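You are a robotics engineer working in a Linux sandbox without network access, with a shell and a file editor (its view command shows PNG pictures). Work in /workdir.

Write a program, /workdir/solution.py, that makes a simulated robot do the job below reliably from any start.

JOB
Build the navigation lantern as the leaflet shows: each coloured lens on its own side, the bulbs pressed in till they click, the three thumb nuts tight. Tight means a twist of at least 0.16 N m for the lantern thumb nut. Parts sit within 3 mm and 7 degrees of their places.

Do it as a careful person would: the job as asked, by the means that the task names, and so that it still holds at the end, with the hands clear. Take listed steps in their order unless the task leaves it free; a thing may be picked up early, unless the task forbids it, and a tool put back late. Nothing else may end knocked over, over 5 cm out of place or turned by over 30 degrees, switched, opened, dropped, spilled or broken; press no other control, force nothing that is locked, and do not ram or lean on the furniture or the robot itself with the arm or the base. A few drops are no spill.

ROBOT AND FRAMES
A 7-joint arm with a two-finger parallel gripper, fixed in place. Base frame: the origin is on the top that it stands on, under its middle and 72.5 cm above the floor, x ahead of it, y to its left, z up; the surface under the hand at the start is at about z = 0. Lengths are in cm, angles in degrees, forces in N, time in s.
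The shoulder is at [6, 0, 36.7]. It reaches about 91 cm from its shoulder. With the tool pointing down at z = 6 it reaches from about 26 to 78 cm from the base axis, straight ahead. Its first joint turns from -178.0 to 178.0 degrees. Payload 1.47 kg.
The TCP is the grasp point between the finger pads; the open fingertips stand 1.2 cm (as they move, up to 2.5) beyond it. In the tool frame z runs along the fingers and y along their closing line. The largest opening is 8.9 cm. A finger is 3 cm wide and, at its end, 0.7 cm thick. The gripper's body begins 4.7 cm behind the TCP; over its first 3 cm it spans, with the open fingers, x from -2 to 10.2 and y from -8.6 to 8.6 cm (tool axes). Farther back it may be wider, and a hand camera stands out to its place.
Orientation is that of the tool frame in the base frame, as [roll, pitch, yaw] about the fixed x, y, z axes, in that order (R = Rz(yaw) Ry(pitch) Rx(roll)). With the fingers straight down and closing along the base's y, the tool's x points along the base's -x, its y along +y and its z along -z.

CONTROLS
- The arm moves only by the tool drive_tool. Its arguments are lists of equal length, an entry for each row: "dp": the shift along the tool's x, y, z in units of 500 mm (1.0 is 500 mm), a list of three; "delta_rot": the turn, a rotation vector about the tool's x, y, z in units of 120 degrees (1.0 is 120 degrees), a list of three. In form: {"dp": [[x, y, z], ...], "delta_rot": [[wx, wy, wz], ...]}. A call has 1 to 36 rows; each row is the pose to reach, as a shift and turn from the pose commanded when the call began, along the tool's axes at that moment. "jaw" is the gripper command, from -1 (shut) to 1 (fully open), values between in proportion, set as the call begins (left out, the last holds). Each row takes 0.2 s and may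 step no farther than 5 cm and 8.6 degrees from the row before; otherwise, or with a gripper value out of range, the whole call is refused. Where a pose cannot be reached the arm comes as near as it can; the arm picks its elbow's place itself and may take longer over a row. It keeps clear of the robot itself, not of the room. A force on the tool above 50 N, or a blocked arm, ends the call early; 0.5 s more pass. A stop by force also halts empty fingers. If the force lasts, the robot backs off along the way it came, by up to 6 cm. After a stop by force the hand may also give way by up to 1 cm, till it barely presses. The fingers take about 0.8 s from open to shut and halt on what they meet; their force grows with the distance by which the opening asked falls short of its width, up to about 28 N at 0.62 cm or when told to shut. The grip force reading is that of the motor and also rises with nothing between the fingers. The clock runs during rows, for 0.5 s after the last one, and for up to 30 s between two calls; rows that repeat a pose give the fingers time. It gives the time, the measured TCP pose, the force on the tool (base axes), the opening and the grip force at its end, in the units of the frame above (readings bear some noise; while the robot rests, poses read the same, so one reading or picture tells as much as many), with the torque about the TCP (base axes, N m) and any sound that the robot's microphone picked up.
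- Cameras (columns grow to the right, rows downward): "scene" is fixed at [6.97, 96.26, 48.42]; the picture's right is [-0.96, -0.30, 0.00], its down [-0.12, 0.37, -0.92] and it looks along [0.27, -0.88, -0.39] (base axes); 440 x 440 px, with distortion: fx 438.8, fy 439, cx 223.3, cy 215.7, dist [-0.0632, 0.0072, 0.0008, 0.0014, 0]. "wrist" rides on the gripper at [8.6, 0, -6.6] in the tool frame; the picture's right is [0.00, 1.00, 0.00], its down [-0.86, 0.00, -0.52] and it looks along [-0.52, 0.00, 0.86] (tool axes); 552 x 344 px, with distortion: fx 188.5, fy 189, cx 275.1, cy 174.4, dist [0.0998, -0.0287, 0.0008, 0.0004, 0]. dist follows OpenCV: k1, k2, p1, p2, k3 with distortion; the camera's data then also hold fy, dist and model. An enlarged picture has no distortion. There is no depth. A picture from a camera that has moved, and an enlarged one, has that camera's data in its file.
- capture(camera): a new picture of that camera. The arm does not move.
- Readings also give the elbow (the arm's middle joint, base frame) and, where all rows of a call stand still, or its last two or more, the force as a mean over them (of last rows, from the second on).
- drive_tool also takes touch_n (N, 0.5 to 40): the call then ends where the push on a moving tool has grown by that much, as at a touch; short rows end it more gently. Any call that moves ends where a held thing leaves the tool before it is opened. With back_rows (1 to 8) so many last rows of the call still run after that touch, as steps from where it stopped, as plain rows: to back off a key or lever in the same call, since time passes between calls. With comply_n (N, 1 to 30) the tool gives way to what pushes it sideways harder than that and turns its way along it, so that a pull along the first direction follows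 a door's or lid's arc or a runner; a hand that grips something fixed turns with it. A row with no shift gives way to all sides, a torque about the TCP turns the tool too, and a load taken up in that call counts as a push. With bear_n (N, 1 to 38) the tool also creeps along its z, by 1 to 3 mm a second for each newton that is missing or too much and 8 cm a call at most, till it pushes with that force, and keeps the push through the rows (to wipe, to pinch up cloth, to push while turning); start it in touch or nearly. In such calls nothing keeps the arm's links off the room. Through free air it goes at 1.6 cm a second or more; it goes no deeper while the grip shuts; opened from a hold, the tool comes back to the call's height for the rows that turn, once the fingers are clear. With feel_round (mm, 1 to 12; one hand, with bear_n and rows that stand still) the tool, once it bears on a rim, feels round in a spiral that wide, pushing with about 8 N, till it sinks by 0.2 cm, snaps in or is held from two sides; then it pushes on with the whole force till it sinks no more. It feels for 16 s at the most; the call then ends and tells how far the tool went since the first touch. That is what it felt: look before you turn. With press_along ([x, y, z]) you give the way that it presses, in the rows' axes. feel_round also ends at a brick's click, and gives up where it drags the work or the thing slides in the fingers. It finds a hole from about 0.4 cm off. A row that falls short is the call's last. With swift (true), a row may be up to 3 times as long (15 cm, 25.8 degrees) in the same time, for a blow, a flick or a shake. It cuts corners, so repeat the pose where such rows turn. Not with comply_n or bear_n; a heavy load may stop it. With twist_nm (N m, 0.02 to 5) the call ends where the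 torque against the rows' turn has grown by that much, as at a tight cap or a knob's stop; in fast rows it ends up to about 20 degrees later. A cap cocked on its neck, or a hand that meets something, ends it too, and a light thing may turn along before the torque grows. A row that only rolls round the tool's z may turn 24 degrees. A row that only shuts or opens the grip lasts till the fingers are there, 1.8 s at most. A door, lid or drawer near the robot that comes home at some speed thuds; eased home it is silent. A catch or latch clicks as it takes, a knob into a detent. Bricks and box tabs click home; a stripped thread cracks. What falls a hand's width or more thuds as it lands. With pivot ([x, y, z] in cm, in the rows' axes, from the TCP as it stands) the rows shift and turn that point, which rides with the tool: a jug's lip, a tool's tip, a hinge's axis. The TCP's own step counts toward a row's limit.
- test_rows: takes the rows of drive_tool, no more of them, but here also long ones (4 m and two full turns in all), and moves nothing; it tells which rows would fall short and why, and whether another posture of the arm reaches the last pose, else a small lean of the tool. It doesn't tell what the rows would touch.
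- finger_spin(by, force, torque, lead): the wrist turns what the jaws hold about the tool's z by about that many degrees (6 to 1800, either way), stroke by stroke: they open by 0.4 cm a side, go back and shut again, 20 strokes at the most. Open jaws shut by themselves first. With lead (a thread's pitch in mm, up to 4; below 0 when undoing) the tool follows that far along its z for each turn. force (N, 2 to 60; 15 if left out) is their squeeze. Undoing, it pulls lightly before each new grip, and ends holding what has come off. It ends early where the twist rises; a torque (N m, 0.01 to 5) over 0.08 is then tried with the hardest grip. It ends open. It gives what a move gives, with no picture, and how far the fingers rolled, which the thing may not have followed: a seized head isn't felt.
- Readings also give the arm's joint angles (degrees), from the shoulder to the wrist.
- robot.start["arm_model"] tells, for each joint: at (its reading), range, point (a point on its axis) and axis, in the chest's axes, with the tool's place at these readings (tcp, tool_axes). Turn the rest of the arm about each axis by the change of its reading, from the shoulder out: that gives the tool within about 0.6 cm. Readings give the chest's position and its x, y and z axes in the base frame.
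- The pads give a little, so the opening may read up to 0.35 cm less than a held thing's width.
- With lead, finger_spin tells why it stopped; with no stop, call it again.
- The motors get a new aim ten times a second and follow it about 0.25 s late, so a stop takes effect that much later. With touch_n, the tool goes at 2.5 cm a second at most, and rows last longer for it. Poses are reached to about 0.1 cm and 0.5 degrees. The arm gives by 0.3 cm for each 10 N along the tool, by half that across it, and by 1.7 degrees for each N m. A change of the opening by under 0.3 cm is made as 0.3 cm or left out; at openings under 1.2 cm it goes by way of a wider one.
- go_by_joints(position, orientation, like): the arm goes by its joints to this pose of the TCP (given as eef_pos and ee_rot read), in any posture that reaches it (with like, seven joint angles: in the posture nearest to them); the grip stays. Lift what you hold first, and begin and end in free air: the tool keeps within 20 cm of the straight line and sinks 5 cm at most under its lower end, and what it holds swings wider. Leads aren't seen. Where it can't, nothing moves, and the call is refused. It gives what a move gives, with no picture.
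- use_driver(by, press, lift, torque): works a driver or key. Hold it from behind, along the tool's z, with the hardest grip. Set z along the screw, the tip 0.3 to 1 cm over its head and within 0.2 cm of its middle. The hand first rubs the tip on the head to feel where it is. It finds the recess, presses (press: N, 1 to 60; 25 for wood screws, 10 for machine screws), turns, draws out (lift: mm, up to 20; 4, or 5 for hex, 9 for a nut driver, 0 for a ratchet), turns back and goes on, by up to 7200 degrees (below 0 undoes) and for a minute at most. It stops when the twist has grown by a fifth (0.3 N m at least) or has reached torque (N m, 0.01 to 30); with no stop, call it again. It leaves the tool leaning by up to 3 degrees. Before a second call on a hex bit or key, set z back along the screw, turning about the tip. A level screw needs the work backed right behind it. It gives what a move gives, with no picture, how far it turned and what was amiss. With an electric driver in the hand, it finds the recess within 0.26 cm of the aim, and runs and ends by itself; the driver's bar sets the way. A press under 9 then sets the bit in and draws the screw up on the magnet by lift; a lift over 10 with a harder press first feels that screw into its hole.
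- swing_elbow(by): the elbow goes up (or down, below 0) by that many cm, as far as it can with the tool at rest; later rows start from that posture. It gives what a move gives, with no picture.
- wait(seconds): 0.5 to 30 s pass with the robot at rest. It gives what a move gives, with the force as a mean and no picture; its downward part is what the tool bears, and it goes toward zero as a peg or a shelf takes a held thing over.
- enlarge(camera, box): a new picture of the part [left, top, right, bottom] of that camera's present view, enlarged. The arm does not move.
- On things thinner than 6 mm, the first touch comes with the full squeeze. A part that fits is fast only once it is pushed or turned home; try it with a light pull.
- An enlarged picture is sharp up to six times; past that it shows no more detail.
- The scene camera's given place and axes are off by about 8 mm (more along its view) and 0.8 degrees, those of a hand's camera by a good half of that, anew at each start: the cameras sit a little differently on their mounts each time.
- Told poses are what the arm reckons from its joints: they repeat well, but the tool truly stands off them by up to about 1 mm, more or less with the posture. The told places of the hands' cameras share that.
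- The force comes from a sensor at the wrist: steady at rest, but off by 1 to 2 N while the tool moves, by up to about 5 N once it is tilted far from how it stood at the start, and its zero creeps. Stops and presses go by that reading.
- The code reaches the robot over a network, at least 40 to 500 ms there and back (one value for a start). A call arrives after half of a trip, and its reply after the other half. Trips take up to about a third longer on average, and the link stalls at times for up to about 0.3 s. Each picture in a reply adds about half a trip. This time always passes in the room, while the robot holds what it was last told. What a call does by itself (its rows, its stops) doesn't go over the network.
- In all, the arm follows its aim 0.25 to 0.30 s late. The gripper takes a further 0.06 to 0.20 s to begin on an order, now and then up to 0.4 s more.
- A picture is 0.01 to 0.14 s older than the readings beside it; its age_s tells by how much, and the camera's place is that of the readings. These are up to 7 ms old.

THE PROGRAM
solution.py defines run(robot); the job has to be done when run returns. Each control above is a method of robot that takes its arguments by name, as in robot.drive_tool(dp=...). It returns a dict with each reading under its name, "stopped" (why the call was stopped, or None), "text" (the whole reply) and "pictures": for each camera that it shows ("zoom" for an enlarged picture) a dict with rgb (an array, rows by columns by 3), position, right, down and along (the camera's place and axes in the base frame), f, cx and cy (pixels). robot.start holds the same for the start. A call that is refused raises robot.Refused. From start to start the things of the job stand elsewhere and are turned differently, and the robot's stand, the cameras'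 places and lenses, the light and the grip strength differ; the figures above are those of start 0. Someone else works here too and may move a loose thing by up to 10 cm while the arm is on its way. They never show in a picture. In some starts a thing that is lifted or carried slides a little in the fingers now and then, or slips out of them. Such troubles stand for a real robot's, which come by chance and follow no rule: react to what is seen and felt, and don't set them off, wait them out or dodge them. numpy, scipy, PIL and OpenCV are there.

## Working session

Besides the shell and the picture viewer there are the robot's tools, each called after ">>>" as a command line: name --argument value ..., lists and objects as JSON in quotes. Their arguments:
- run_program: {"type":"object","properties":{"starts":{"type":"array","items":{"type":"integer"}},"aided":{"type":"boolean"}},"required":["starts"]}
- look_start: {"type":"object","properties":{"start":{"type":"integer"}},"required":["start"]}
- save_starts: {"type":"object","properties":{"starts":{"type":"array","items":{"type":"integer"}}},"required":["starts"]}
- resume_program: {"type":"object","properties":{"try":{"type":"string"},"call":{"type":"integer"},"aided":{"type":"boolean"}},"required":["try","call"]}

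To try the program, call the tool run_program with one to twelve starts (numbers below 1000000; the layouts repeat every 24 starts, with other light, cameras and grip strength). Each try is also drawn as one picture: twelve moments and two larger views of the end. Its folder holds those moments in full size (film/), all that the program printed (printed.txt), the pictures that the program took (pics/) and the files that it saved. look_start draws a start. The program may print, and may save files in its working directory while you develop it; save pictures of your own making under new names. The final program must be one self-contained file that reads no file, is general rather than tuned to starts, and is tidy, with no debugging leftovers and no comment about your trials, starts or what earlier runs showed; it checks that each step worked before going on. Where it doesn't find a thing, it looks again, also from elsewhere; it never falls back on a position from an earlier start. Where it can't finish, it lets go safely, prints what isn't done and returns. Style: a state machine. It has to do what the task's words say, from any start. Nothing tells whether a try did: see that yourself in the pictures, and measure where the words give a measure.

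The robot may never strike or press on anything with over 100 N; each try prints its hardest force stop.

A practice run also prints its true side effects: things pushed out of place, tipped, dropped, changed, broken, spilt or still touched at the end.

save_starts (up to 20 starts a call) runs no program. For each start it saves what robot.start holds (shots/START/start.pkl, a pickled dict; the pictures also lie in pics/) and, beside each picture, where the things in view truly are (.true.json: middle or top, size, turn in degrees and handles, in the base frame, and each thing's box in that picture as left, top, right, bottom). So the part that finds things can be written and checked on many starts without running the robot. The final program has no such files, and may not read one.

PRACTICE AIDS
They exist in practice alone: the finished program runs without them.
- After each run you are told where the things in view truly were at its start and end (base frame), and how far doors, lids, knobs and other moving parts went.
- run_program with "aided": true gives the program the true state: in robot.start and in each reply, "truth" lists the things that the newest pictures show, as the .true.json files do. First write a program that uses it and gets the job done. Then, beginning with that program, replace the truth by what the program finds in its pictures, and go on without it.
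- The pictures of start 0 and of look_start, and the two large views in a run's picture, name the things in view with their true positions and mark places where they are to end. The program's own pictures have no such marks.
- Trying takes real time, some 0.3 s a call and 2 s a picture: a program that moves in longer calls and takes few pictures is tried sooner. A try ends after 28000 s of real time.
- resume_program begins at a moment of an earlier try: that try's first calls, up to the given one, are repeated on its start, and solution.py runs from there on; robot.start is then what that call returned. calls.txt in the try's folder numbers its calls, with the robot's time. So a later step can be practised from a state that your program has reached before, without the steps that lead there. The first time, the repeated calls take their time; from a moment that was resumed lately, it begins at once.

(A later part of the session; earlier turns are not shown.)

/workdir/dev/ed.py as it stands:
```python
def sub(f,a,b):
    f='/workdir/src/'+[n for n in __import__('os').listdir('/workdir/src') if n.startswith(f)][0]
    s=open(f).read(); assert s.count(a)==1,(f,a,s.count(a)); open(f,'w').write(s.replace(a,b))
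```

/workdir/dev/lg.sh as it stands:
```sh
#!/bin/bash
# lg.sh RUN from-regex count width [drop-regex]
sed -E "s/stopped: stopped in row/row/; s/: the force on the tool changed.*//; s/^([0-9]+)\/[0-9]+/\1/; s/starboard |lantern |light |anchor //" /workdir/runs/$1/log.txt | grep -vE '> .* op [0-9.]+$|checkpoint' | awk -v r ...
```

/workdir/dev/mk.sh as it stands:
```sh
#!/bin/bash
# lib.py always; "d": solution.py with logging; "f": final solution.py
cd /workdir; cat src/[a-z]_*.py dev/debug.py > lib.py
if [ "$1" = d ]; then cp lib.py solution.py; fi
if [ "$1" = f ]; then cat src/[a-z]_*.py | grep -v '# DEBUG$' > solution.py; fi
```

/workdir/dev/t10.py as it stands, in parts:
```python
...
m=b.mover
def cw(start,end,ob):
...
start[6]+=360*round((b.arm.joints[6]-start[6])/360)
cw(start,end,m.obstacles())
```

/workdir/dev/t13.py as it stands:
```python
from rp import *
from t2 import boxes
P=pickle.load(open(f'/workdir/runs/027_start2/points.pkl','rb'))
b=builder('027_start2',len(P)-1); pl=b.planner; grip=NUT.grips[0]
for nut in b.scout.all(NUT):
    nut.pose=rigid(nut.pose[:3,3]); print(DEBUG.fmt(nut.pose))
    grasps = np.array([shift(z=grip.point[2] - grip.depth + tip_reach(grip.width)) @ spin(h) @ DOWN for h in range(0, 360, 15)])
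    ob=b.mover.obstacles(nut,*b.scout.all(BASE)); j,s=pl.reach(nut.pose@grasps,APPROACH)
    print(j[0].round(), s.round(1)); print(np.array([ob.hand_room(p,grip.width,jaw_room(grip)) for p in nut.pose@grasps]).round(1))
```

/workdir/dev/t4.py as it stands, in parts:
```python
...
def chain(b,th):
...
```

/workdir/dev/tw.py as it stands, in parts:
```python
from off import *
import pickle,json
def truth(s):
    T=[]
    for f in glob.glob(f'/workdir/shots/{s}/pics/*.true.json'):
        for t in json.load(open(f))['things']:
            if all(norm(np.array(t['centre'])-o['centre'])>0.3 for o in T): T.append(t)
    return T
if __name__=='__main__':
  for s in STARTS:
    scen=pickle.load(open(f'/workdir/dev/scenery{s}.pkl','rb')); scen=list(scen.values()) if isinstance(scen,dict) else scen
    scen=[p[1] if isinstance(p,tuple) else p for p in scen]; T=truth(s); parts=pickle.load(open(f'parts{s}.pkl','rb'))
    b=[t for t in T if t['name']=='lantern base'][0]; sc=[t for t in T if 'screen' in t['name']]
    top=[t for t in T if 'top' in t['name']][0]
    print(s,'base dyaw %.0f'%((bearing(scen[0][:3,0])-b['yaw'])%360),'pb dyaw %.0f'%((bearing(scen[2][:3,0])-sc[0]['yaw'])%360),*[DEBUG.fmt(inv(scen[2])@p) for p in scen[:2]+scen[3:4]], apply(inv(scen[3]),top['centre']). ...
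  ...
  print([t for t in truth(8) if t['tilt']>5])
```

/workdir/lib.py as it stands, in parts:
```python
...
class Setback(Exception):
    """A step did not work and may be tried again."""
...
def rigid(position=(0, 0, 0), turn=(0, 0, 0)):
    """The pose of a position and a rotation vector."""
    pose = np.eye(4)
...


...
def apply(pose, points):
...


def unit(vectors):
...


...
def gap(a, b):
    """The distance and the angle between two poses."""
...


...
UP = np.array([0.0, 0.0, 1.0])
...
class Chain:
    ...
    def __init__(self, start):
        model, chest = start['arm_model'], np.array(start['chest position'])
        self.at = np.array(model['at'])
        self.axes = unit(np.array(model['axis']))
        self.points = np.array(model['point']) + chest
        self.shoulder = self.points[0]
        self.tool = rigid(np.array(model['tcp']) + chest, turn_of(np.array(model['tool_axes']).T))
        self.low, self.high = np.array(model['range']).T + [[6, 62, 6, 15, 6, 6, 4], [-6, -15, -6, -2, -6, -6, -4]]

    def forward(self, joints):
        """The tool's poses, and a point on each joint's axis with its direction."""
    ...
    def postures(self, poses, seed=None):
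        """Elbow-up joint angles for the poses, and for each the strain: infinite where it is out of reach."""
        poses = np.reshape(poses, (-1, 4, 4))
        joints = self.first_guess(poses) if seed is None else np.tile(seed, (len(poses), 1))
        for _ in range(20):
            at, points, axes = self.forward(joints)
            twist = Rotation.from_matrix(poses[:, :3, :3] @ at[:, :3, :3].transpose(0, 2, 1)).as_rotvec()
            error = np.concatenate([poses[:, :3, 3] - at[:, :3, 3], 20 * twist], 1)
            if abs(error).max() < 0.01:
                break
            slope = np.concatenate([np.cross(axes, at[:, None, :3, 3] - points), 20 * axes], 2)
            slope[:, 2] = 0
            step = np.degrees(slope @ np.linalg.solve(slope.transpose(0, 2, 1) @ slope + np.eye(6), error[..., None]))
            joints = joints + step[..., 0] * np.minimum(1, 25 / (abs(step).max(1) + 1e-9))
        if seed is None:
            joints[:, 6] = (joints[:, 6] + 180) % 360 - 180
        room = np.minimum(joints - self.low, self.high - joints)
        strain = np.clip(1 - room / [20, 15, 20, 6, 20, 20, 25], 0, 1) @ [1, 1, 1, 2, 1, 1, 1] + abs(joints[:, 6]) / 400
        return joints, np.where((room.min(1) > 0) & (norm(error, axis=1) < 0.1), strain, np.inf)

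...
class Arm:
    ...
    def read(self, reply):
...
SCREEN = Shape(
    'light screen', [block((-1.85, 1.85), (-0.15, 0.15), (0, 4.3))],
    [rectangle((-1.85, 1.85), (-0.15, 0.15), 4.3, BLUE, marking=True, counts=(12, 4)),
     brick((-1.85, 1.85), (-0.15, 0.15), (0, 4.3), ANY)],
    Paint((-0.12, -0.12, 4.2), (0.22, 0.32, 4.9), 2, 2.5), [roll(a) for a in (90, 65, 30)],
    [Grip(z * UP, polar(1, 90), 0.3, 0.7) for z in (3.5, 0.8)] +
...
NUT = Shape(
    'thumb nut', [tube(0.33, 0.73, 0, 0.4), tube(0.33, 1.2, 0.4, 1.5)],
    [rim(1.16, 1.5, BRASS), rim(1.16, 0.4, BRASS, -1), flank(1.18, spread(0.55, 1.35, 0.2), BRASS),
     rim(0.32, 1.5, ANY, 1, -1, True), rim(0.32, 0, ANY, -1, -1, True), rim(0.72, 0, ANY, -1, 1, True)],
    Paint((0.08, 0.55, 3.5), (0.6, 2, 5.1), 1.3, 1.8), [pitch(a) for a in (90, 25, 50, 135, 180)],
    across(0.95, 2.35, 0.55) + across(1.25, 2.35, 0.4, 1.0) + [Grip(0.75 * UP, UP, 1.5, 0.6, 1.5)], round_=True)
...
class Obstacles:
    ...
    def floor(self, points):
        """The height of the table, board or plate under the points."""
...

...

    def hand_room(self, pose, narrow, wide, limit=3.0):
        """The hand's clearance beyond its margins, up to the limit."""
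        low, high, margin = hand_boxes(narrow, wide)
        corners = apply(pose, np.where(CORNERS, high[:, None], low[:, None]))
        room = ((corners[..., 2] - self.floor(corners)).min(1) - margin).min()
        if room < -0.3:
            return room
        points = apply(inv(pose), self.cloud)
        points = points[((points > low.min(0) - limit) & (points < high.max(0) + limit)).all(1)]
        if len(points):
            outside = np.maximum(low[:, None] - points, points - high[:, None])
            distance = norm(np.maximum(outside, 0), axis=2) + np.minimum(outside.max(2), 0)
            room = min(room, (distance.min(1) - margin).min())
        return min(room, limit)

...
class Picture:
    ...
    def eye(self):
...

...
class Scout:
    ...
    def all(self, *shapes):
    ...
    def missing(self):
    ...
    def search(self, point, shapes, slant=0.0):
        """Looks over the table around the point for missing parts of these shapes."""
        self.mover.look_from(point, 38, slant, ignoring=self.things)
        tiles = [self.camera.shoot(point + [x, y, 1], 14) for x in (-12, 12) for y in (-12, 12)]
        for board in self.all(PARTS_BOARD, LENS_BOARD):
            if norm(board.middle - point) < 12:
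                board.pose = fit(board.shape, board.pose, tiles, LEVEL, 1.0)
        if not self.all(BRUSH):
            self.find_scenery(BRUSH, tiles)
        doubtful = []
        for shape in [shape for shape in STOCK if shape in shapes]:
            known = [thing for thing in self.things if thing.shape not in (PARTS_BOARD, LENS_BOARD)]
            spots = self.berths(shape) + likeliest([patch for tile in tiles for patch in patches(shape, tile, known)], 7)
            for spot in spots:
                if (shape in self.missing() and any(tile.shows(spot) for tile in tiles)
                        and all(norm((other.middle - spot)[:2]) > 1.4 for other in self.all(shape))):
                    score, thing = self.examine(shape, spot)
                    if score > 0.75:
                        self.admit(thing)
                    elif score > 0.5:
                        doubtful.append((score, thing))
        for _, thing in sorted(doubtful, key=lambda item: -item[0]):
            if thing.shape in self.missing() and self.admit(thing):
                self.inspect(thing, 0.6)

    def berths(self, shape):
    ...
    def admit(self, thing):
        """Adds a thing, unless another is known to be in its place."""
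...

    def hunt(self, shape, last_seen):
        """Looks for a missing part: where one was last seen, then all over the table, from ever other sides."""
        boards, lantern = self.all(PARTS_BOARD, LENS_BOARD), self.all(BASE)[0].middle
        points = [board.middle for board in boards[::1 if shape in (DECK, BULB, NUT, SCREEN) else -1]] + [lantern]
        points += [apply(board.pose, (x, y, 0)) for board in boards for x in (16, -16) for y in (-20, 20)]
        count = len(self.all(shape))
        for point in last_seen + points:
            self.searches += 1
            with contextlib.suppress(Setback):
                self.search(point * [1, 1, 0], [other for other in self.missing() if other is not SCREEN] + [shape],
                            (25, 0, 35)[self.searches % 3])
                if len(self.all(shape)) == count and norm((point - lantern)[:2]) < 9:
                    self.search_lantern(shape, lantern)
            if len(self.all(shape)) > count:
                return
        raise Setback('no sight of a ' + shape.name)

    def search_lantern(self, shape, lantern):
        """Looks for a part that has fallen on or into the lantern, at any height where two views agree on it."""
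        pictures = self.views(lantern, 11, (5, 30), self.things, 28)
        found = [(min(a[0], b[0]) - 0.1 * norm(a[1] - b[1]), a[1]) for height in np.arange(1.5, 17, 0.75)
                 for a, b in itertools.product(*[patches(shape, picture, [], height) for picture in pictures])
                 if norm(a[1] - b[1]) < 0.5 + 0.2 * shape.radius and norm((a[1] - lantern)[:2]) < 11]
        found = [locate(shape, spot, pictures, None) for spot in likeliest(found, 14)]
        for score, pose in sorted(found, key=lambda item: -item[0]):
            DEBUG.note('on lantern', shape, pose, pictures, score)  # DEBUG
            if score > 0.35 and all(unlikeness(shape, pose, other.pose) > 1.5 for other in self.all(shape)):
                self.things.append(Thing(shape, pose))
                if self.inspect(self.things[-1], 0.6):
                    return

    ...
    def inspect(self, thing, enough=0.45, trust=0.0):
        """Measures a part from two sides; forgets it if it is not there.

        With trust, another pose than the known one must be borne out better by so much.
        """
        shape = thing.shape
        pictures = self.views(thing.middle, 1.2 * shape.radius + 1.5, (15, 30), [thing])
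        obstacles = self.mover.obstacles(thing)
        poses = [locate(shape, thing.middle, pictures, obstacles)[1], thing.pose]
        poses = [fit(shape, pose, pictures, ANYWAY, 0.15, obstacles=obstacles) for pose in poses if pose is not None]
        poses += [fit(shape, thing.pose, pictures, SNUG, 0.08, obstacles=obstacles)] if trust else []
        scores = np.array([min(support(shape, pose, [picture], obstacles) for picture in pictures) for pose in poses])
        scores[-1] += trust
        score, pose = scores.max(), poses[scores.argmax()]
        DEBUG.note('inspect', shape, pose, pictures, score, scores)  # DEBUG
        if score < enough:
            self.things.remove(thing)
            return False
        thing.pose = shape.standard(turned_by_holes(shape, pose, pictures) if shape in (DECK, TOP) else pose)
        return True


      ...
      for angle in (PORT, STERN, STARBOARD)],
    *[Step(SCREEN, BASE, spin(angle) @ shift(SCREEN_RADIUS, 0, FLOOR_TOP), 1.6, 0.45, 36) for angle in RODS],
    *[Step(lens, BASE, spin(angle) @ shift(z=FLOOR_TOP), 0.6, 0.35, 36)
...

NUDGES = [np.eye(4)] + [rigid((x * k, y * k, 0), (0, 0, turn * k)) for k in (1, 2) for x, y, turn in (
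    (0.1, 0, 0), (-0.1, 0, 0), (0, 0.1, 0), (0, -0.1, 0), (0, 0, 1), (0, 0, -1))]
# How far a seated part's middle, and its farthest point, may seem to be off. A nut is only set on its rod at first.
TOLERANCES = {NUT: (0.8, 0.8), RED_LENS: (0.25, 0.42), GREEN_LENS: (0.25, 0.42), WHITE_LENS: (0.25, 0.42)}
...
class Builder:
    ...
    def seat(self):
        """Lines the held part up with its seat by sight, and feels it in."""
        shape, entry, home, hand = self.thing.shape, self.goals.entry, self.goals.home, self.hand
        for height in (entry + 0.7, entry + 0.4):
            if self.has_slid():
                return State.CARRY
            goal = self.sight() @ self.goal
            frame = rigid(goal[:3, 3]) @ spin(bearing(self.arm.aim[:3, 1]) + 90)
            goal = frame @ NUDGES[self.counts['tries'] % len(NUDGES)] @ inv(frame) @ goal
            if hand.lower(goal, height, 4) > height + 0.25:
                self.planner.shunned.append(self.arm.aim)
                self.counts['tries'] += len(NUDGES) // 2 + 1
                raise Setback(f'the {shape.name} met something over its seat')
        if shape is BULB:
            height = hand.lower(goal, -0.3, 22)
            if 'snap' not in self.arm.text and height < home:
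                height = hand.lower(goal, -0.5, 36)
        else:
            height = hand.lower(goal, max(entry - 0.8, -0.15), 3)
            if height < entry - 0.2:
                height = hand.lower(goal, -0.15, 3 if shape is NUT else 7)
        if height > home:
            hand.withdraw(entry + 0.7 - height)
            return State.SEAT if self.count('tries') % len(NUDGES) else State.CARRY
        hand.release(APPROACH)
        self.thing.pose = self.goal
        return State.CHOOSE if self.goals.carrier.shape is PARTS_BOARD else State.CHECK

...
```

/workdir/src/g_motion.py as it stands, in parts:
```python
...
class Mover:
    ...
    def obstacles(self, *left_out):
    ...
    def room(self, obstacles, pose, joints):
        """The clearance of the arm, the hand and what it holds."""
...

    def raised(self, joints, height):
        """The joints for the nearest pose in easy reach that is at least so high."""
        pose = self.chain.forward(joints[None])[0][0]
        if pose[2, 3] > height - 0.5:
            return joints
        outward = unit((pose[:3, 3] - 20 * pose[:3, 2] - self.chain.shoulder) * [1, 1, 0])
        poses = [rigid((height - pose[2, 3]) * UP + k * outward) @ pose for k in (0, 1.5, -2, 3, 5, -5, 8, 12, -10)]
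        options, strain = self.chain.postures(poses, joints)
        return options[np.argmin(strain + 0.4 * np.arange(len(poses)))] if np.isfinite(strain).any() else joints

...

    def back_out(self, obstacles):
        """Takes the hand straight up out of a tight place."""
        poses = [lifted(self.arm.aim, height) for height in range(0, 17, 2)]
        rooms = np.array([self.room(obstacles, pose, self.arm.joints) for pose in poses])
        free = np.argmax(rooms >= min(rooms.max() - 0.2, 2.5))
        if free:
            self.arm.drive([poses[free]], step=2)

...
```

```bash
cd /workdir/dev; cat > e30.py <<'E'
from ed import sub
import re
s=open('/workdir/src/g_motion.py').read()
a=s.index('    def raised(self'); b=s.index('    def back_out(self')
s=s[:a]+'''    def climb(self, rungs, height, obstacles):
        """Adds postures to these that lead up to that height: straight up, as far as reach and room allow."""
        pose = self.chain.forward(rungs[-1][None])[0][0]
        while pose[2, 3] < height - 0.5:
            outward = unit((pose[:3, 3] - 20 * pose[:3, 2] - self.chain.shoulder) * [1, 1, 0])
            steps = min(height - pose[2, 3], 4.0) * UP + np.outer((0, 1, -1, 2.2, -2.2, 5, -5), outward)
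            options, strain = self.chain.postures([rigid(step) @ pose for step in steps], rungs[-1])
            least = min(self.room(obstacles, pose, rungs[-1]) - 0.1, 0.6)
            for step, joints in zip(steps[np.isfinite(strain)], options[np.isfinite(strain)]):
                if all(self.room(obstacles, rigid(share * step) @ pose, joints) > least for share in (0.5, 1)):
                    pose = rigid(step) @ pose
                    rungs.append(joints)
                    break
            else:
                return

    def sweep(self, start, end):
        """Joints at an even number of short steps along the straight way between two postures."""
        poses = self.chain.forward(np.linspace(start, end, 13))[0]
        distance, angle = 12 * np.max([gap(*pair) for pair in zip(poses, poses[1:])], 0)
        return np.linspace(start, end, 2 * math.ceil(max(distance / 4.2, angle / 7) - 0.02) + 1)

    def clear_way(self, start, end, obstacles):
        """The poses along the lowest way between two postures that leaves room, less of it only near its ends."""
        ends = self.chain.forward(np.array([start, end]))[0]
        rooms = np.array([self.room(obstacles, *at) for at in zip(ends, (start, end))])
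        lowest = 0 if gap(*ends)[0] < 5 else np.clip(ends[1, 2, 3], 14, 22)
        up, down = [start], [end]
        for height in [lowest] + [height for height in (18, 22, 26, 30, 37, 44) if height > lowest]:
            self.climb(up, height, obstacles)
            self.climb(down, height, obstacles)
            joints = self.sweep(up[-1], down[-1])
            poses = self.chain.forward(joints)[0]
            needed = (rooms - 0.15 + 0.1 * norm(poses[:, None, :3, 3] - ends[:, :3, 3], axis=2)).min(1)
            if all(self.room(obstacles, *at) > min(room, 1.5) for *at, room in zip(poses, joints, needed)):
                return list(self.chain.forward(np.array([*up, *joints[2::2], *down[-2::-1]]))[0][1:])
        raise Setback('no clear way for the arm')

'''+s[b:]
open('/workdir/src/g_motion.py','w').write(s)
sub('b_',"""        self.low, self.high = np.array(model['range']).T + [[6, 62, 6, 15, 6, 6, 4], [-6, -15, -6, -2, -6, -6, -4]]
""","""        # Near the shoulder the robot swings its elbow aside, which is worth a few degrees of the fourth joint.
        self.low, self.high = np.array(model['range']).T + [[6, 54, 6, 15, 6, 6, 4], [-6, -15, -6, 4, -6, -6, -4]]
""")
sub('b_',"""        strain = np.clip(1 - room / [20, 15, 20, 6, 20, 20, 25], 0, 1) @ [1, 1, 1, 2, 1, 1, 1] + abs(joints[:, 6]) / 400
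""","""        strain = np.clip(1 - room / [20, 22, 20, 12, 20, 20, 25], 0, 1) @ [1, 1.5, 1, 4, 1, 1, 1]
        strain += abs(joints[:, 6]) / 400
""")
sub('d_',"""    def hand_room(self""","""    def swallows(self, points):
        \"\"\"Whether more of the points lie under the table, board or plate than an error would explain.\"\"\"
        return (points[:, 2] < self.floor(points) - 0.4).mean() > 0.15

    def hand_room(self""")
sub('h_',"""        scores[-1] += trust
""","""        scores[-1] += trust
        scores[[obstacles.swallows(apply(pose, shape.cloud)) for pose in poses]] = 0
""")
sub('h_',"""            if thing.shape in self.missing() and self.admit(thing):
                self.inspect(thing, 0.6)
""","""            if thing.shape in self.missing() and self.admit(thing):
                self.confirm(thing)
""")
sub('h_',"""                if self.inspect(self.things[-1], 0.6):
""","""                if self.confirm(self.things[-1]):
""")
sub('h_',"""    def hunt(self""","""    def confirm(self, thing):
        \"\"\"Keeps a doubtful find only if a close look bears it out.\"\"\"
        try:
            return self.inspect(thing, 0.6)
        except Setback:
            self.things.remove(thing)
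            return False

    def hunt(self""")
sub('l_',"""NUDGES = [np.eye(4)] + [rigid((x * k, y * k, 0), (0, 0, turn * k)) for k in (1, 2) for x, y, turn in (
    (0.1, 0, 0), (-0.1, 0, 0), (0, 0.1, 0), (0, -0.1, 0), (0, 0, 1), (0, 0, -1))]
""","""# Where to try next when a part does not go in. It is least certain along x, which is the camera's direction.
NUDGES = [np.eye(4)] + [rigid((sign * x, sign * y, 0), (0, 0, sign * turn)) for x, y, turn in (
    (0.1, 0, 0), (0.2, 0, 0), (0, 0.1, 0), (0, 0, 1), (0.32, 0, 0), (0, 0.2, 0), (0, 0, 2)) for sign in (1, -1)]
""")
sub('l_',"3 if shape is NUT else 7)","3 if shape in (NUT, SCREEN) else 7)")
sub('j_',"1.6, 0.45, 36","1.6, 0.35, 36")
E
python e30.py; cd ..; dev/mk.sh; cd dev; python - <<'E'
s=open('t10.py').read()
s=s[:s.index("cw(start,end,m.obstacles())")]+"import time; t=time.time(); w=m.clear_way(start,end,m.obstacles()); print(time.time()-t,[p[:3,3].round(1).tolist() for p in w])\n"
open('t10.py','w').write(s)
E
OMP_NUM_THREADS=1 python t10.py 027_start8 532;  OMP_NUM_THREADS=1 python t10.py 027_start3 420; OMP_NUM_THREADS=1 python t13.py | head -3; grep -c . ../runs/027_start23/log.txt; cd ..; dev/lg.sh 027_start23 'CHOOSE 8' 100 150 'lower to (1|-0.15 with 3)|== SEAT' | head -44
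```

```text
setback 533.5 [-24.5  -4.1  25.7 168.3 -28.8  41.6 -17.9] (23.31 -5.61 10.36|h44.7 t149.8)
no seat
(28.40 -0.62 0.94|h45.2 t0.0)
0.05557656288146973 [[23.3, -5.6, 14.0], [26.4, -3.1, 14.2], [29.1, -0.0, 14.0], [29.1, -0.0, 10.4]]
setback 421.9 [-16.6 -17.1  21.2 150.   14.1  55.2  24.1] (36.74 4.37 22.54|h-29.9 t170.1)
Grip(point=array([0. , 0. , 3.5]), closing=array([0., 1., 0.]), width=0.3, depth=0.7, cost=0.0, play=0.0)
0.1328129768371582 [[36.4, 4.5, 22.4], [36.0, 4.6, 22.3], [35.7, 4.8, 22.2], [35.3, 5.0, 22.1], [34.9, 5.2, 21.9], [34.6, 5.5, 21.8], [34.2, 5.8, 21.6], [34.2, 5.8, 17.6], [34.2, 5.8, 13.6]]
(25.18 6.69 13.99|h0.0 t0.0)
[ 19. -43.   0. 181.   0.  42.  19.] [2.8 2.7 2.7 2.8 2.8 2.9 2.9 2.9 3.  3.  3.  3.1 3.7 inf 4.1 3.4 3.1 3.  3.  2.9 2.9 2.9 2.8 2.8]
[0.9 0.9 0.9 0.9 0.9 0.9 0.9 0.9 0.9 0.9 0.9 0.9 0.9 0.9 0.9 0.9 0.9 0.9 0.9 0.9 0.9 0.9 0.9 0.9]
644
588 == CHOOSE 8
596 #116 inspect red port lens (14.40 -13.49 0.95|h-5.8 t0.2) 0.72 [0.72 0.72]
596 == PICK 8
603 #117 last look red port lens (14.36 -13.51 0.92|h-5.7 t0.2) 0.74 [-0.04 -0.02 -0.02]
607 closed 0.63 0.64 lean 10.18
609 == CARRY 8
609 #118 in hand red port lens (14.11 -13.24 5.91|h-9.7 t1.6) 0.57 0.65 8 [0.13 0.14 -0.35] [-0.55 -0.99 3.93]
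617 #119 in hand red port lens (29.49 -35.16 16.48|h-128.0 t0.5) 0.74 0.76 0 [0.03 -0.02 0.02] [-0.33 -0.13 0.44]
617 #120 sight sockets (29.73 -35.15 -0.06|h175.9 t0.0) 0.42 [0.17 0.03 0] [0 0 0.04]
624 #121 in hand red port lens (29.49 -35.30 4.59|h-128.3 t0.5) 0.76 0.77 0 [0.03 -0.03 0.01] [0.11 0.4 0.71]
624 #122 sight sockets (29.65 -35.10 -0.06|h175.9 t0.0) 0.05 [0.09 0.08 0] [0 0 -0.02]
627    > [26.9 -39.6 9.78] F [0.2 0.6 -0.1] op 0.63 row 2
628 #123 in hand red port lens (29.66 -35.21 4.63|h-128.4 t0.4) 0.79 0.79 0 [0.03 -0.02 0.01] [0.12 0.02 0.74]
628 #124 sight sockets (29.66 -35.09 -0.06|h175.8 t0.0) 0.05 [0.1 0.09 0] [0 0 -0.03]
629 #125 in hand red port lens (29.47 -35.14 4.68|h-127.9 t0.2) 0.79 0.79 0 [0.03 -0.03 0.01] [0.07 0.12 0.79]
629 #126 sight sockets (29.67 -35.09 -0.06|h175.8 t0.0) 0.05 [0.11 0.09 0] [0 0 -0.03]
633    > [26.6 -39.5 9.25] F [0.4 0.6 0.2] op 0.63 row 3
634 #127 in hand red port lens (29.41 -35.01 4.64|h-127.4 t0.6) 0.80 0.81 0 [0.03 -0.03 0.02] [-0.27 0.06 0.86]
634 #128 sight sockets (29.63 -35.11 -0.06|h175.9 t0.0) 0.04 [0.07 0.06 0] [0 0 -0.02]
635 #129 in hand red port lens (29.69 -35.16 4.71|h-127.8 t0.2) 0.79 0.79 0 [0.03 -0.03 0.01] [-0.12 0.16 0.68]
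635 #130 sight sockets (29.66 -35.09 -0.06|h175.8 t0.0) 0.05 [0.1 0.08 0] [0 0 -0.03]
638    > [26.9 -39.7 9.73] F [0.2 0.4 0.8] op 0.63 row 2
639 #131 in hand red port lens (29.65 -35.22 4.66|h-128.0 t0.2) 0.78 0.78 0 [0.02 -0.04 0.01] [-0.11 -0.11 0.89]
639 #132 sight sockets (29.53 -35.12 -0.06|h175.9 t0.0) 0.03 [-0.03 0.06 0] [0 0 0]
641 #133 in hand red port lens (29.52 -35.29 4.66|h-127.9 t0.1) 0.77 0.77 0 [0.02 -0.04 0.02] [-0.28 0.04 0.84]
641 #134 sight sockets (29.67 -35.10 -0.06|h175.8 t0.0) 0.05 [0.1 0.08 0] [0 0 -0.03]
644    > [26.6 -39.7 9.74] F [0.4 0.9 0.6] op 0.63 row 2
645 #135 in hand red port lens (29.45 -35.27 4.64|h-128.0 t0.1) 0.78 0.79 0 [0.02 -0.05 0.01] [-0.28 -0.03 0.94]
645 #136 sight sockets (29.62 -35.11 -0.06|h175.9 t0.0) 0.04 [0.06 0.07 0] [0 0 -0.02]
647 #137 in hand red port lens (29.69 -35.09 4.61|h-128.0 t0.3) 0.80 0.80 0 [0.02 -0.04 0.01] [0.02 -0.06 0.84]
647 #138 sight sockets (29.65 -35.12 -0.06|h175.9 t0.0) 0.05 [0.09 0.06 0] [0 0 -0.02]
650    > [26.8 -39.5 9.68] F [0.2 1 0.2] op 0.63 row 2
650 #139 in hand red port lens (29.61 -35.05 4.59|h-128.0 t0.1) 0.81 0.81 0 [0.02 -0.05 0.01] [-0.12 -0.01 0.92]
650 #140 sight sockets (29.61 -35.11 -0.06|h175.9 t0.0) 0.04 [0.04 0.07 0] [0 0 -0.01]
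652 #141 in hand red port lens (29.61 -35.14 4.73|h-126.7 t0.4) 0.79 0.80 0 [0.02 -0.04 0.01] [-0.11 -0.04 0.84]
652 #142 sight sockets (29.66 -35.08 -0.06|h175.8 t0.0) 0.05 [0.1 0.1 0] [0 0 -0.03]
655    > [26.8 -39.6 9.76] F [0.4 0.6 0.3] op 0.63 row 2
656 #143 in hand red port lens (29.47 -35.14 4.68|h-126.7 t0.4) 0.80 0.81 0 [0.03 -0.04 0.02] [-0.2 -0.06 0.9]
656 #144 sight sockets (29.56 -35.14 -0.06|h175.9 t0.0) 0.04 [0 0.04 0] [0 0 0.01]
658 #145 in hand red port lens (29.59 -35.22 4.64|h-128.9 t0.4) 0.77 0.78 0 [0.02 -0.04 0.02] [-0.14 -0.13 0.81]
658 #146 sight sockets (29.67 -35.11 -0.06|h175.8 t0.0) 0.05 [0.11 0.07 0] [0 0 -0.02]
660    > [26.7 -39.6 9.75] F [0.1 0.6 0.2] op 0.63 row 2
661 #147 in hand red port lens (29.59 -35.14 4.64|h-129.0 t0.2) 0.80 0.80 0 [0.03 -0.05 0.02] [-0.07 -0.13 0.86]
661 #148 sight sockets (29.66 -35.10 -0.06|h175.9 t0.0) 0.05 [0.1 0.07 0] [0 0 -0.02]
```

```bash
cd /workdir; dev/mk.sh d; cd dev; OMP_NUM_THREADS=1 timeout 550 python pl.py 2 3 6 8 20 17 2>&1 | cut -c1-150
```

```text
start 2 base (30.60 7.00 0.00|h-178.0 t0.0)
  bulb         (33.33 -31.05 1.69|h148.0 t90.0) | park 0>0 5.2s | park 40>50 7.9s | seat 0>0 6.4s
start 3 base (31.20 5.30 0.00|h-101.0 t0.0)
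start 6 base (36.30 -31.30 0.00|h87.0 t0.0)
  bulb         (24.36 -23.13 1.69|h-168.0 t90.0) | park 0>0 5.5s | park 50>40 8.2s | seat 0>0 6.8s
start 8 base (46.00 4.30 0.00|h135.0 t0.0)
  bulb         (31.60 -33.97 0.79|h-1.0 t90.0) | park 60>60 3.9s | park 40>50 4.1s | seat 0>0 2.7s
  bulb         (44.90 -10.78 1.88|h-80.0 t109.0) ROUGH | park 15>15 53.2s | park 19>0 7.3s | park 40>50 2.5s | seat 0>0 1.3s
  light screen (17.00 -12.00 0.95|h-135.0 t0.0) | park 40>40 7.0s | seat 10>10 2.4s
start 20 base (25.40 -28.30 0.00|h176.0 t0.0)
  bulb         (44.54 -58.08 0.79|h50.0 t90.0) | park 0>0 9.9s | park 30>60 4.5s | seat 0>0 3.2s
  green starbo (10.94 1.50 0.95|h0.0 t0.0) | park 30>30 6.1s | seat 0>0 2.3s
  red port len (10.94 -12.00 0.95|h0.0 t0.0) | park 30>30 5.6s | seat 0>0 1.4s
  bulb         (22.10 -71.59 0.79|h3.0 t90.0) | park 10>10 5.2s | park 40>50 2.7s | seat 0>0 1.2s
start 17 base (29.50 45.50 0.00|h-180.0 t0.0)
  bulb         (41.95 11.44 1.69|h-166.0 t90.0) | park 0>0 5.2s | park 30>60 8.6s | seat 0>0 7.3s
  green starbo (14.35 75.38 0.95|h4.0 t0.0) | park 10>10 8.2s | seat 0>0 2.1s
```

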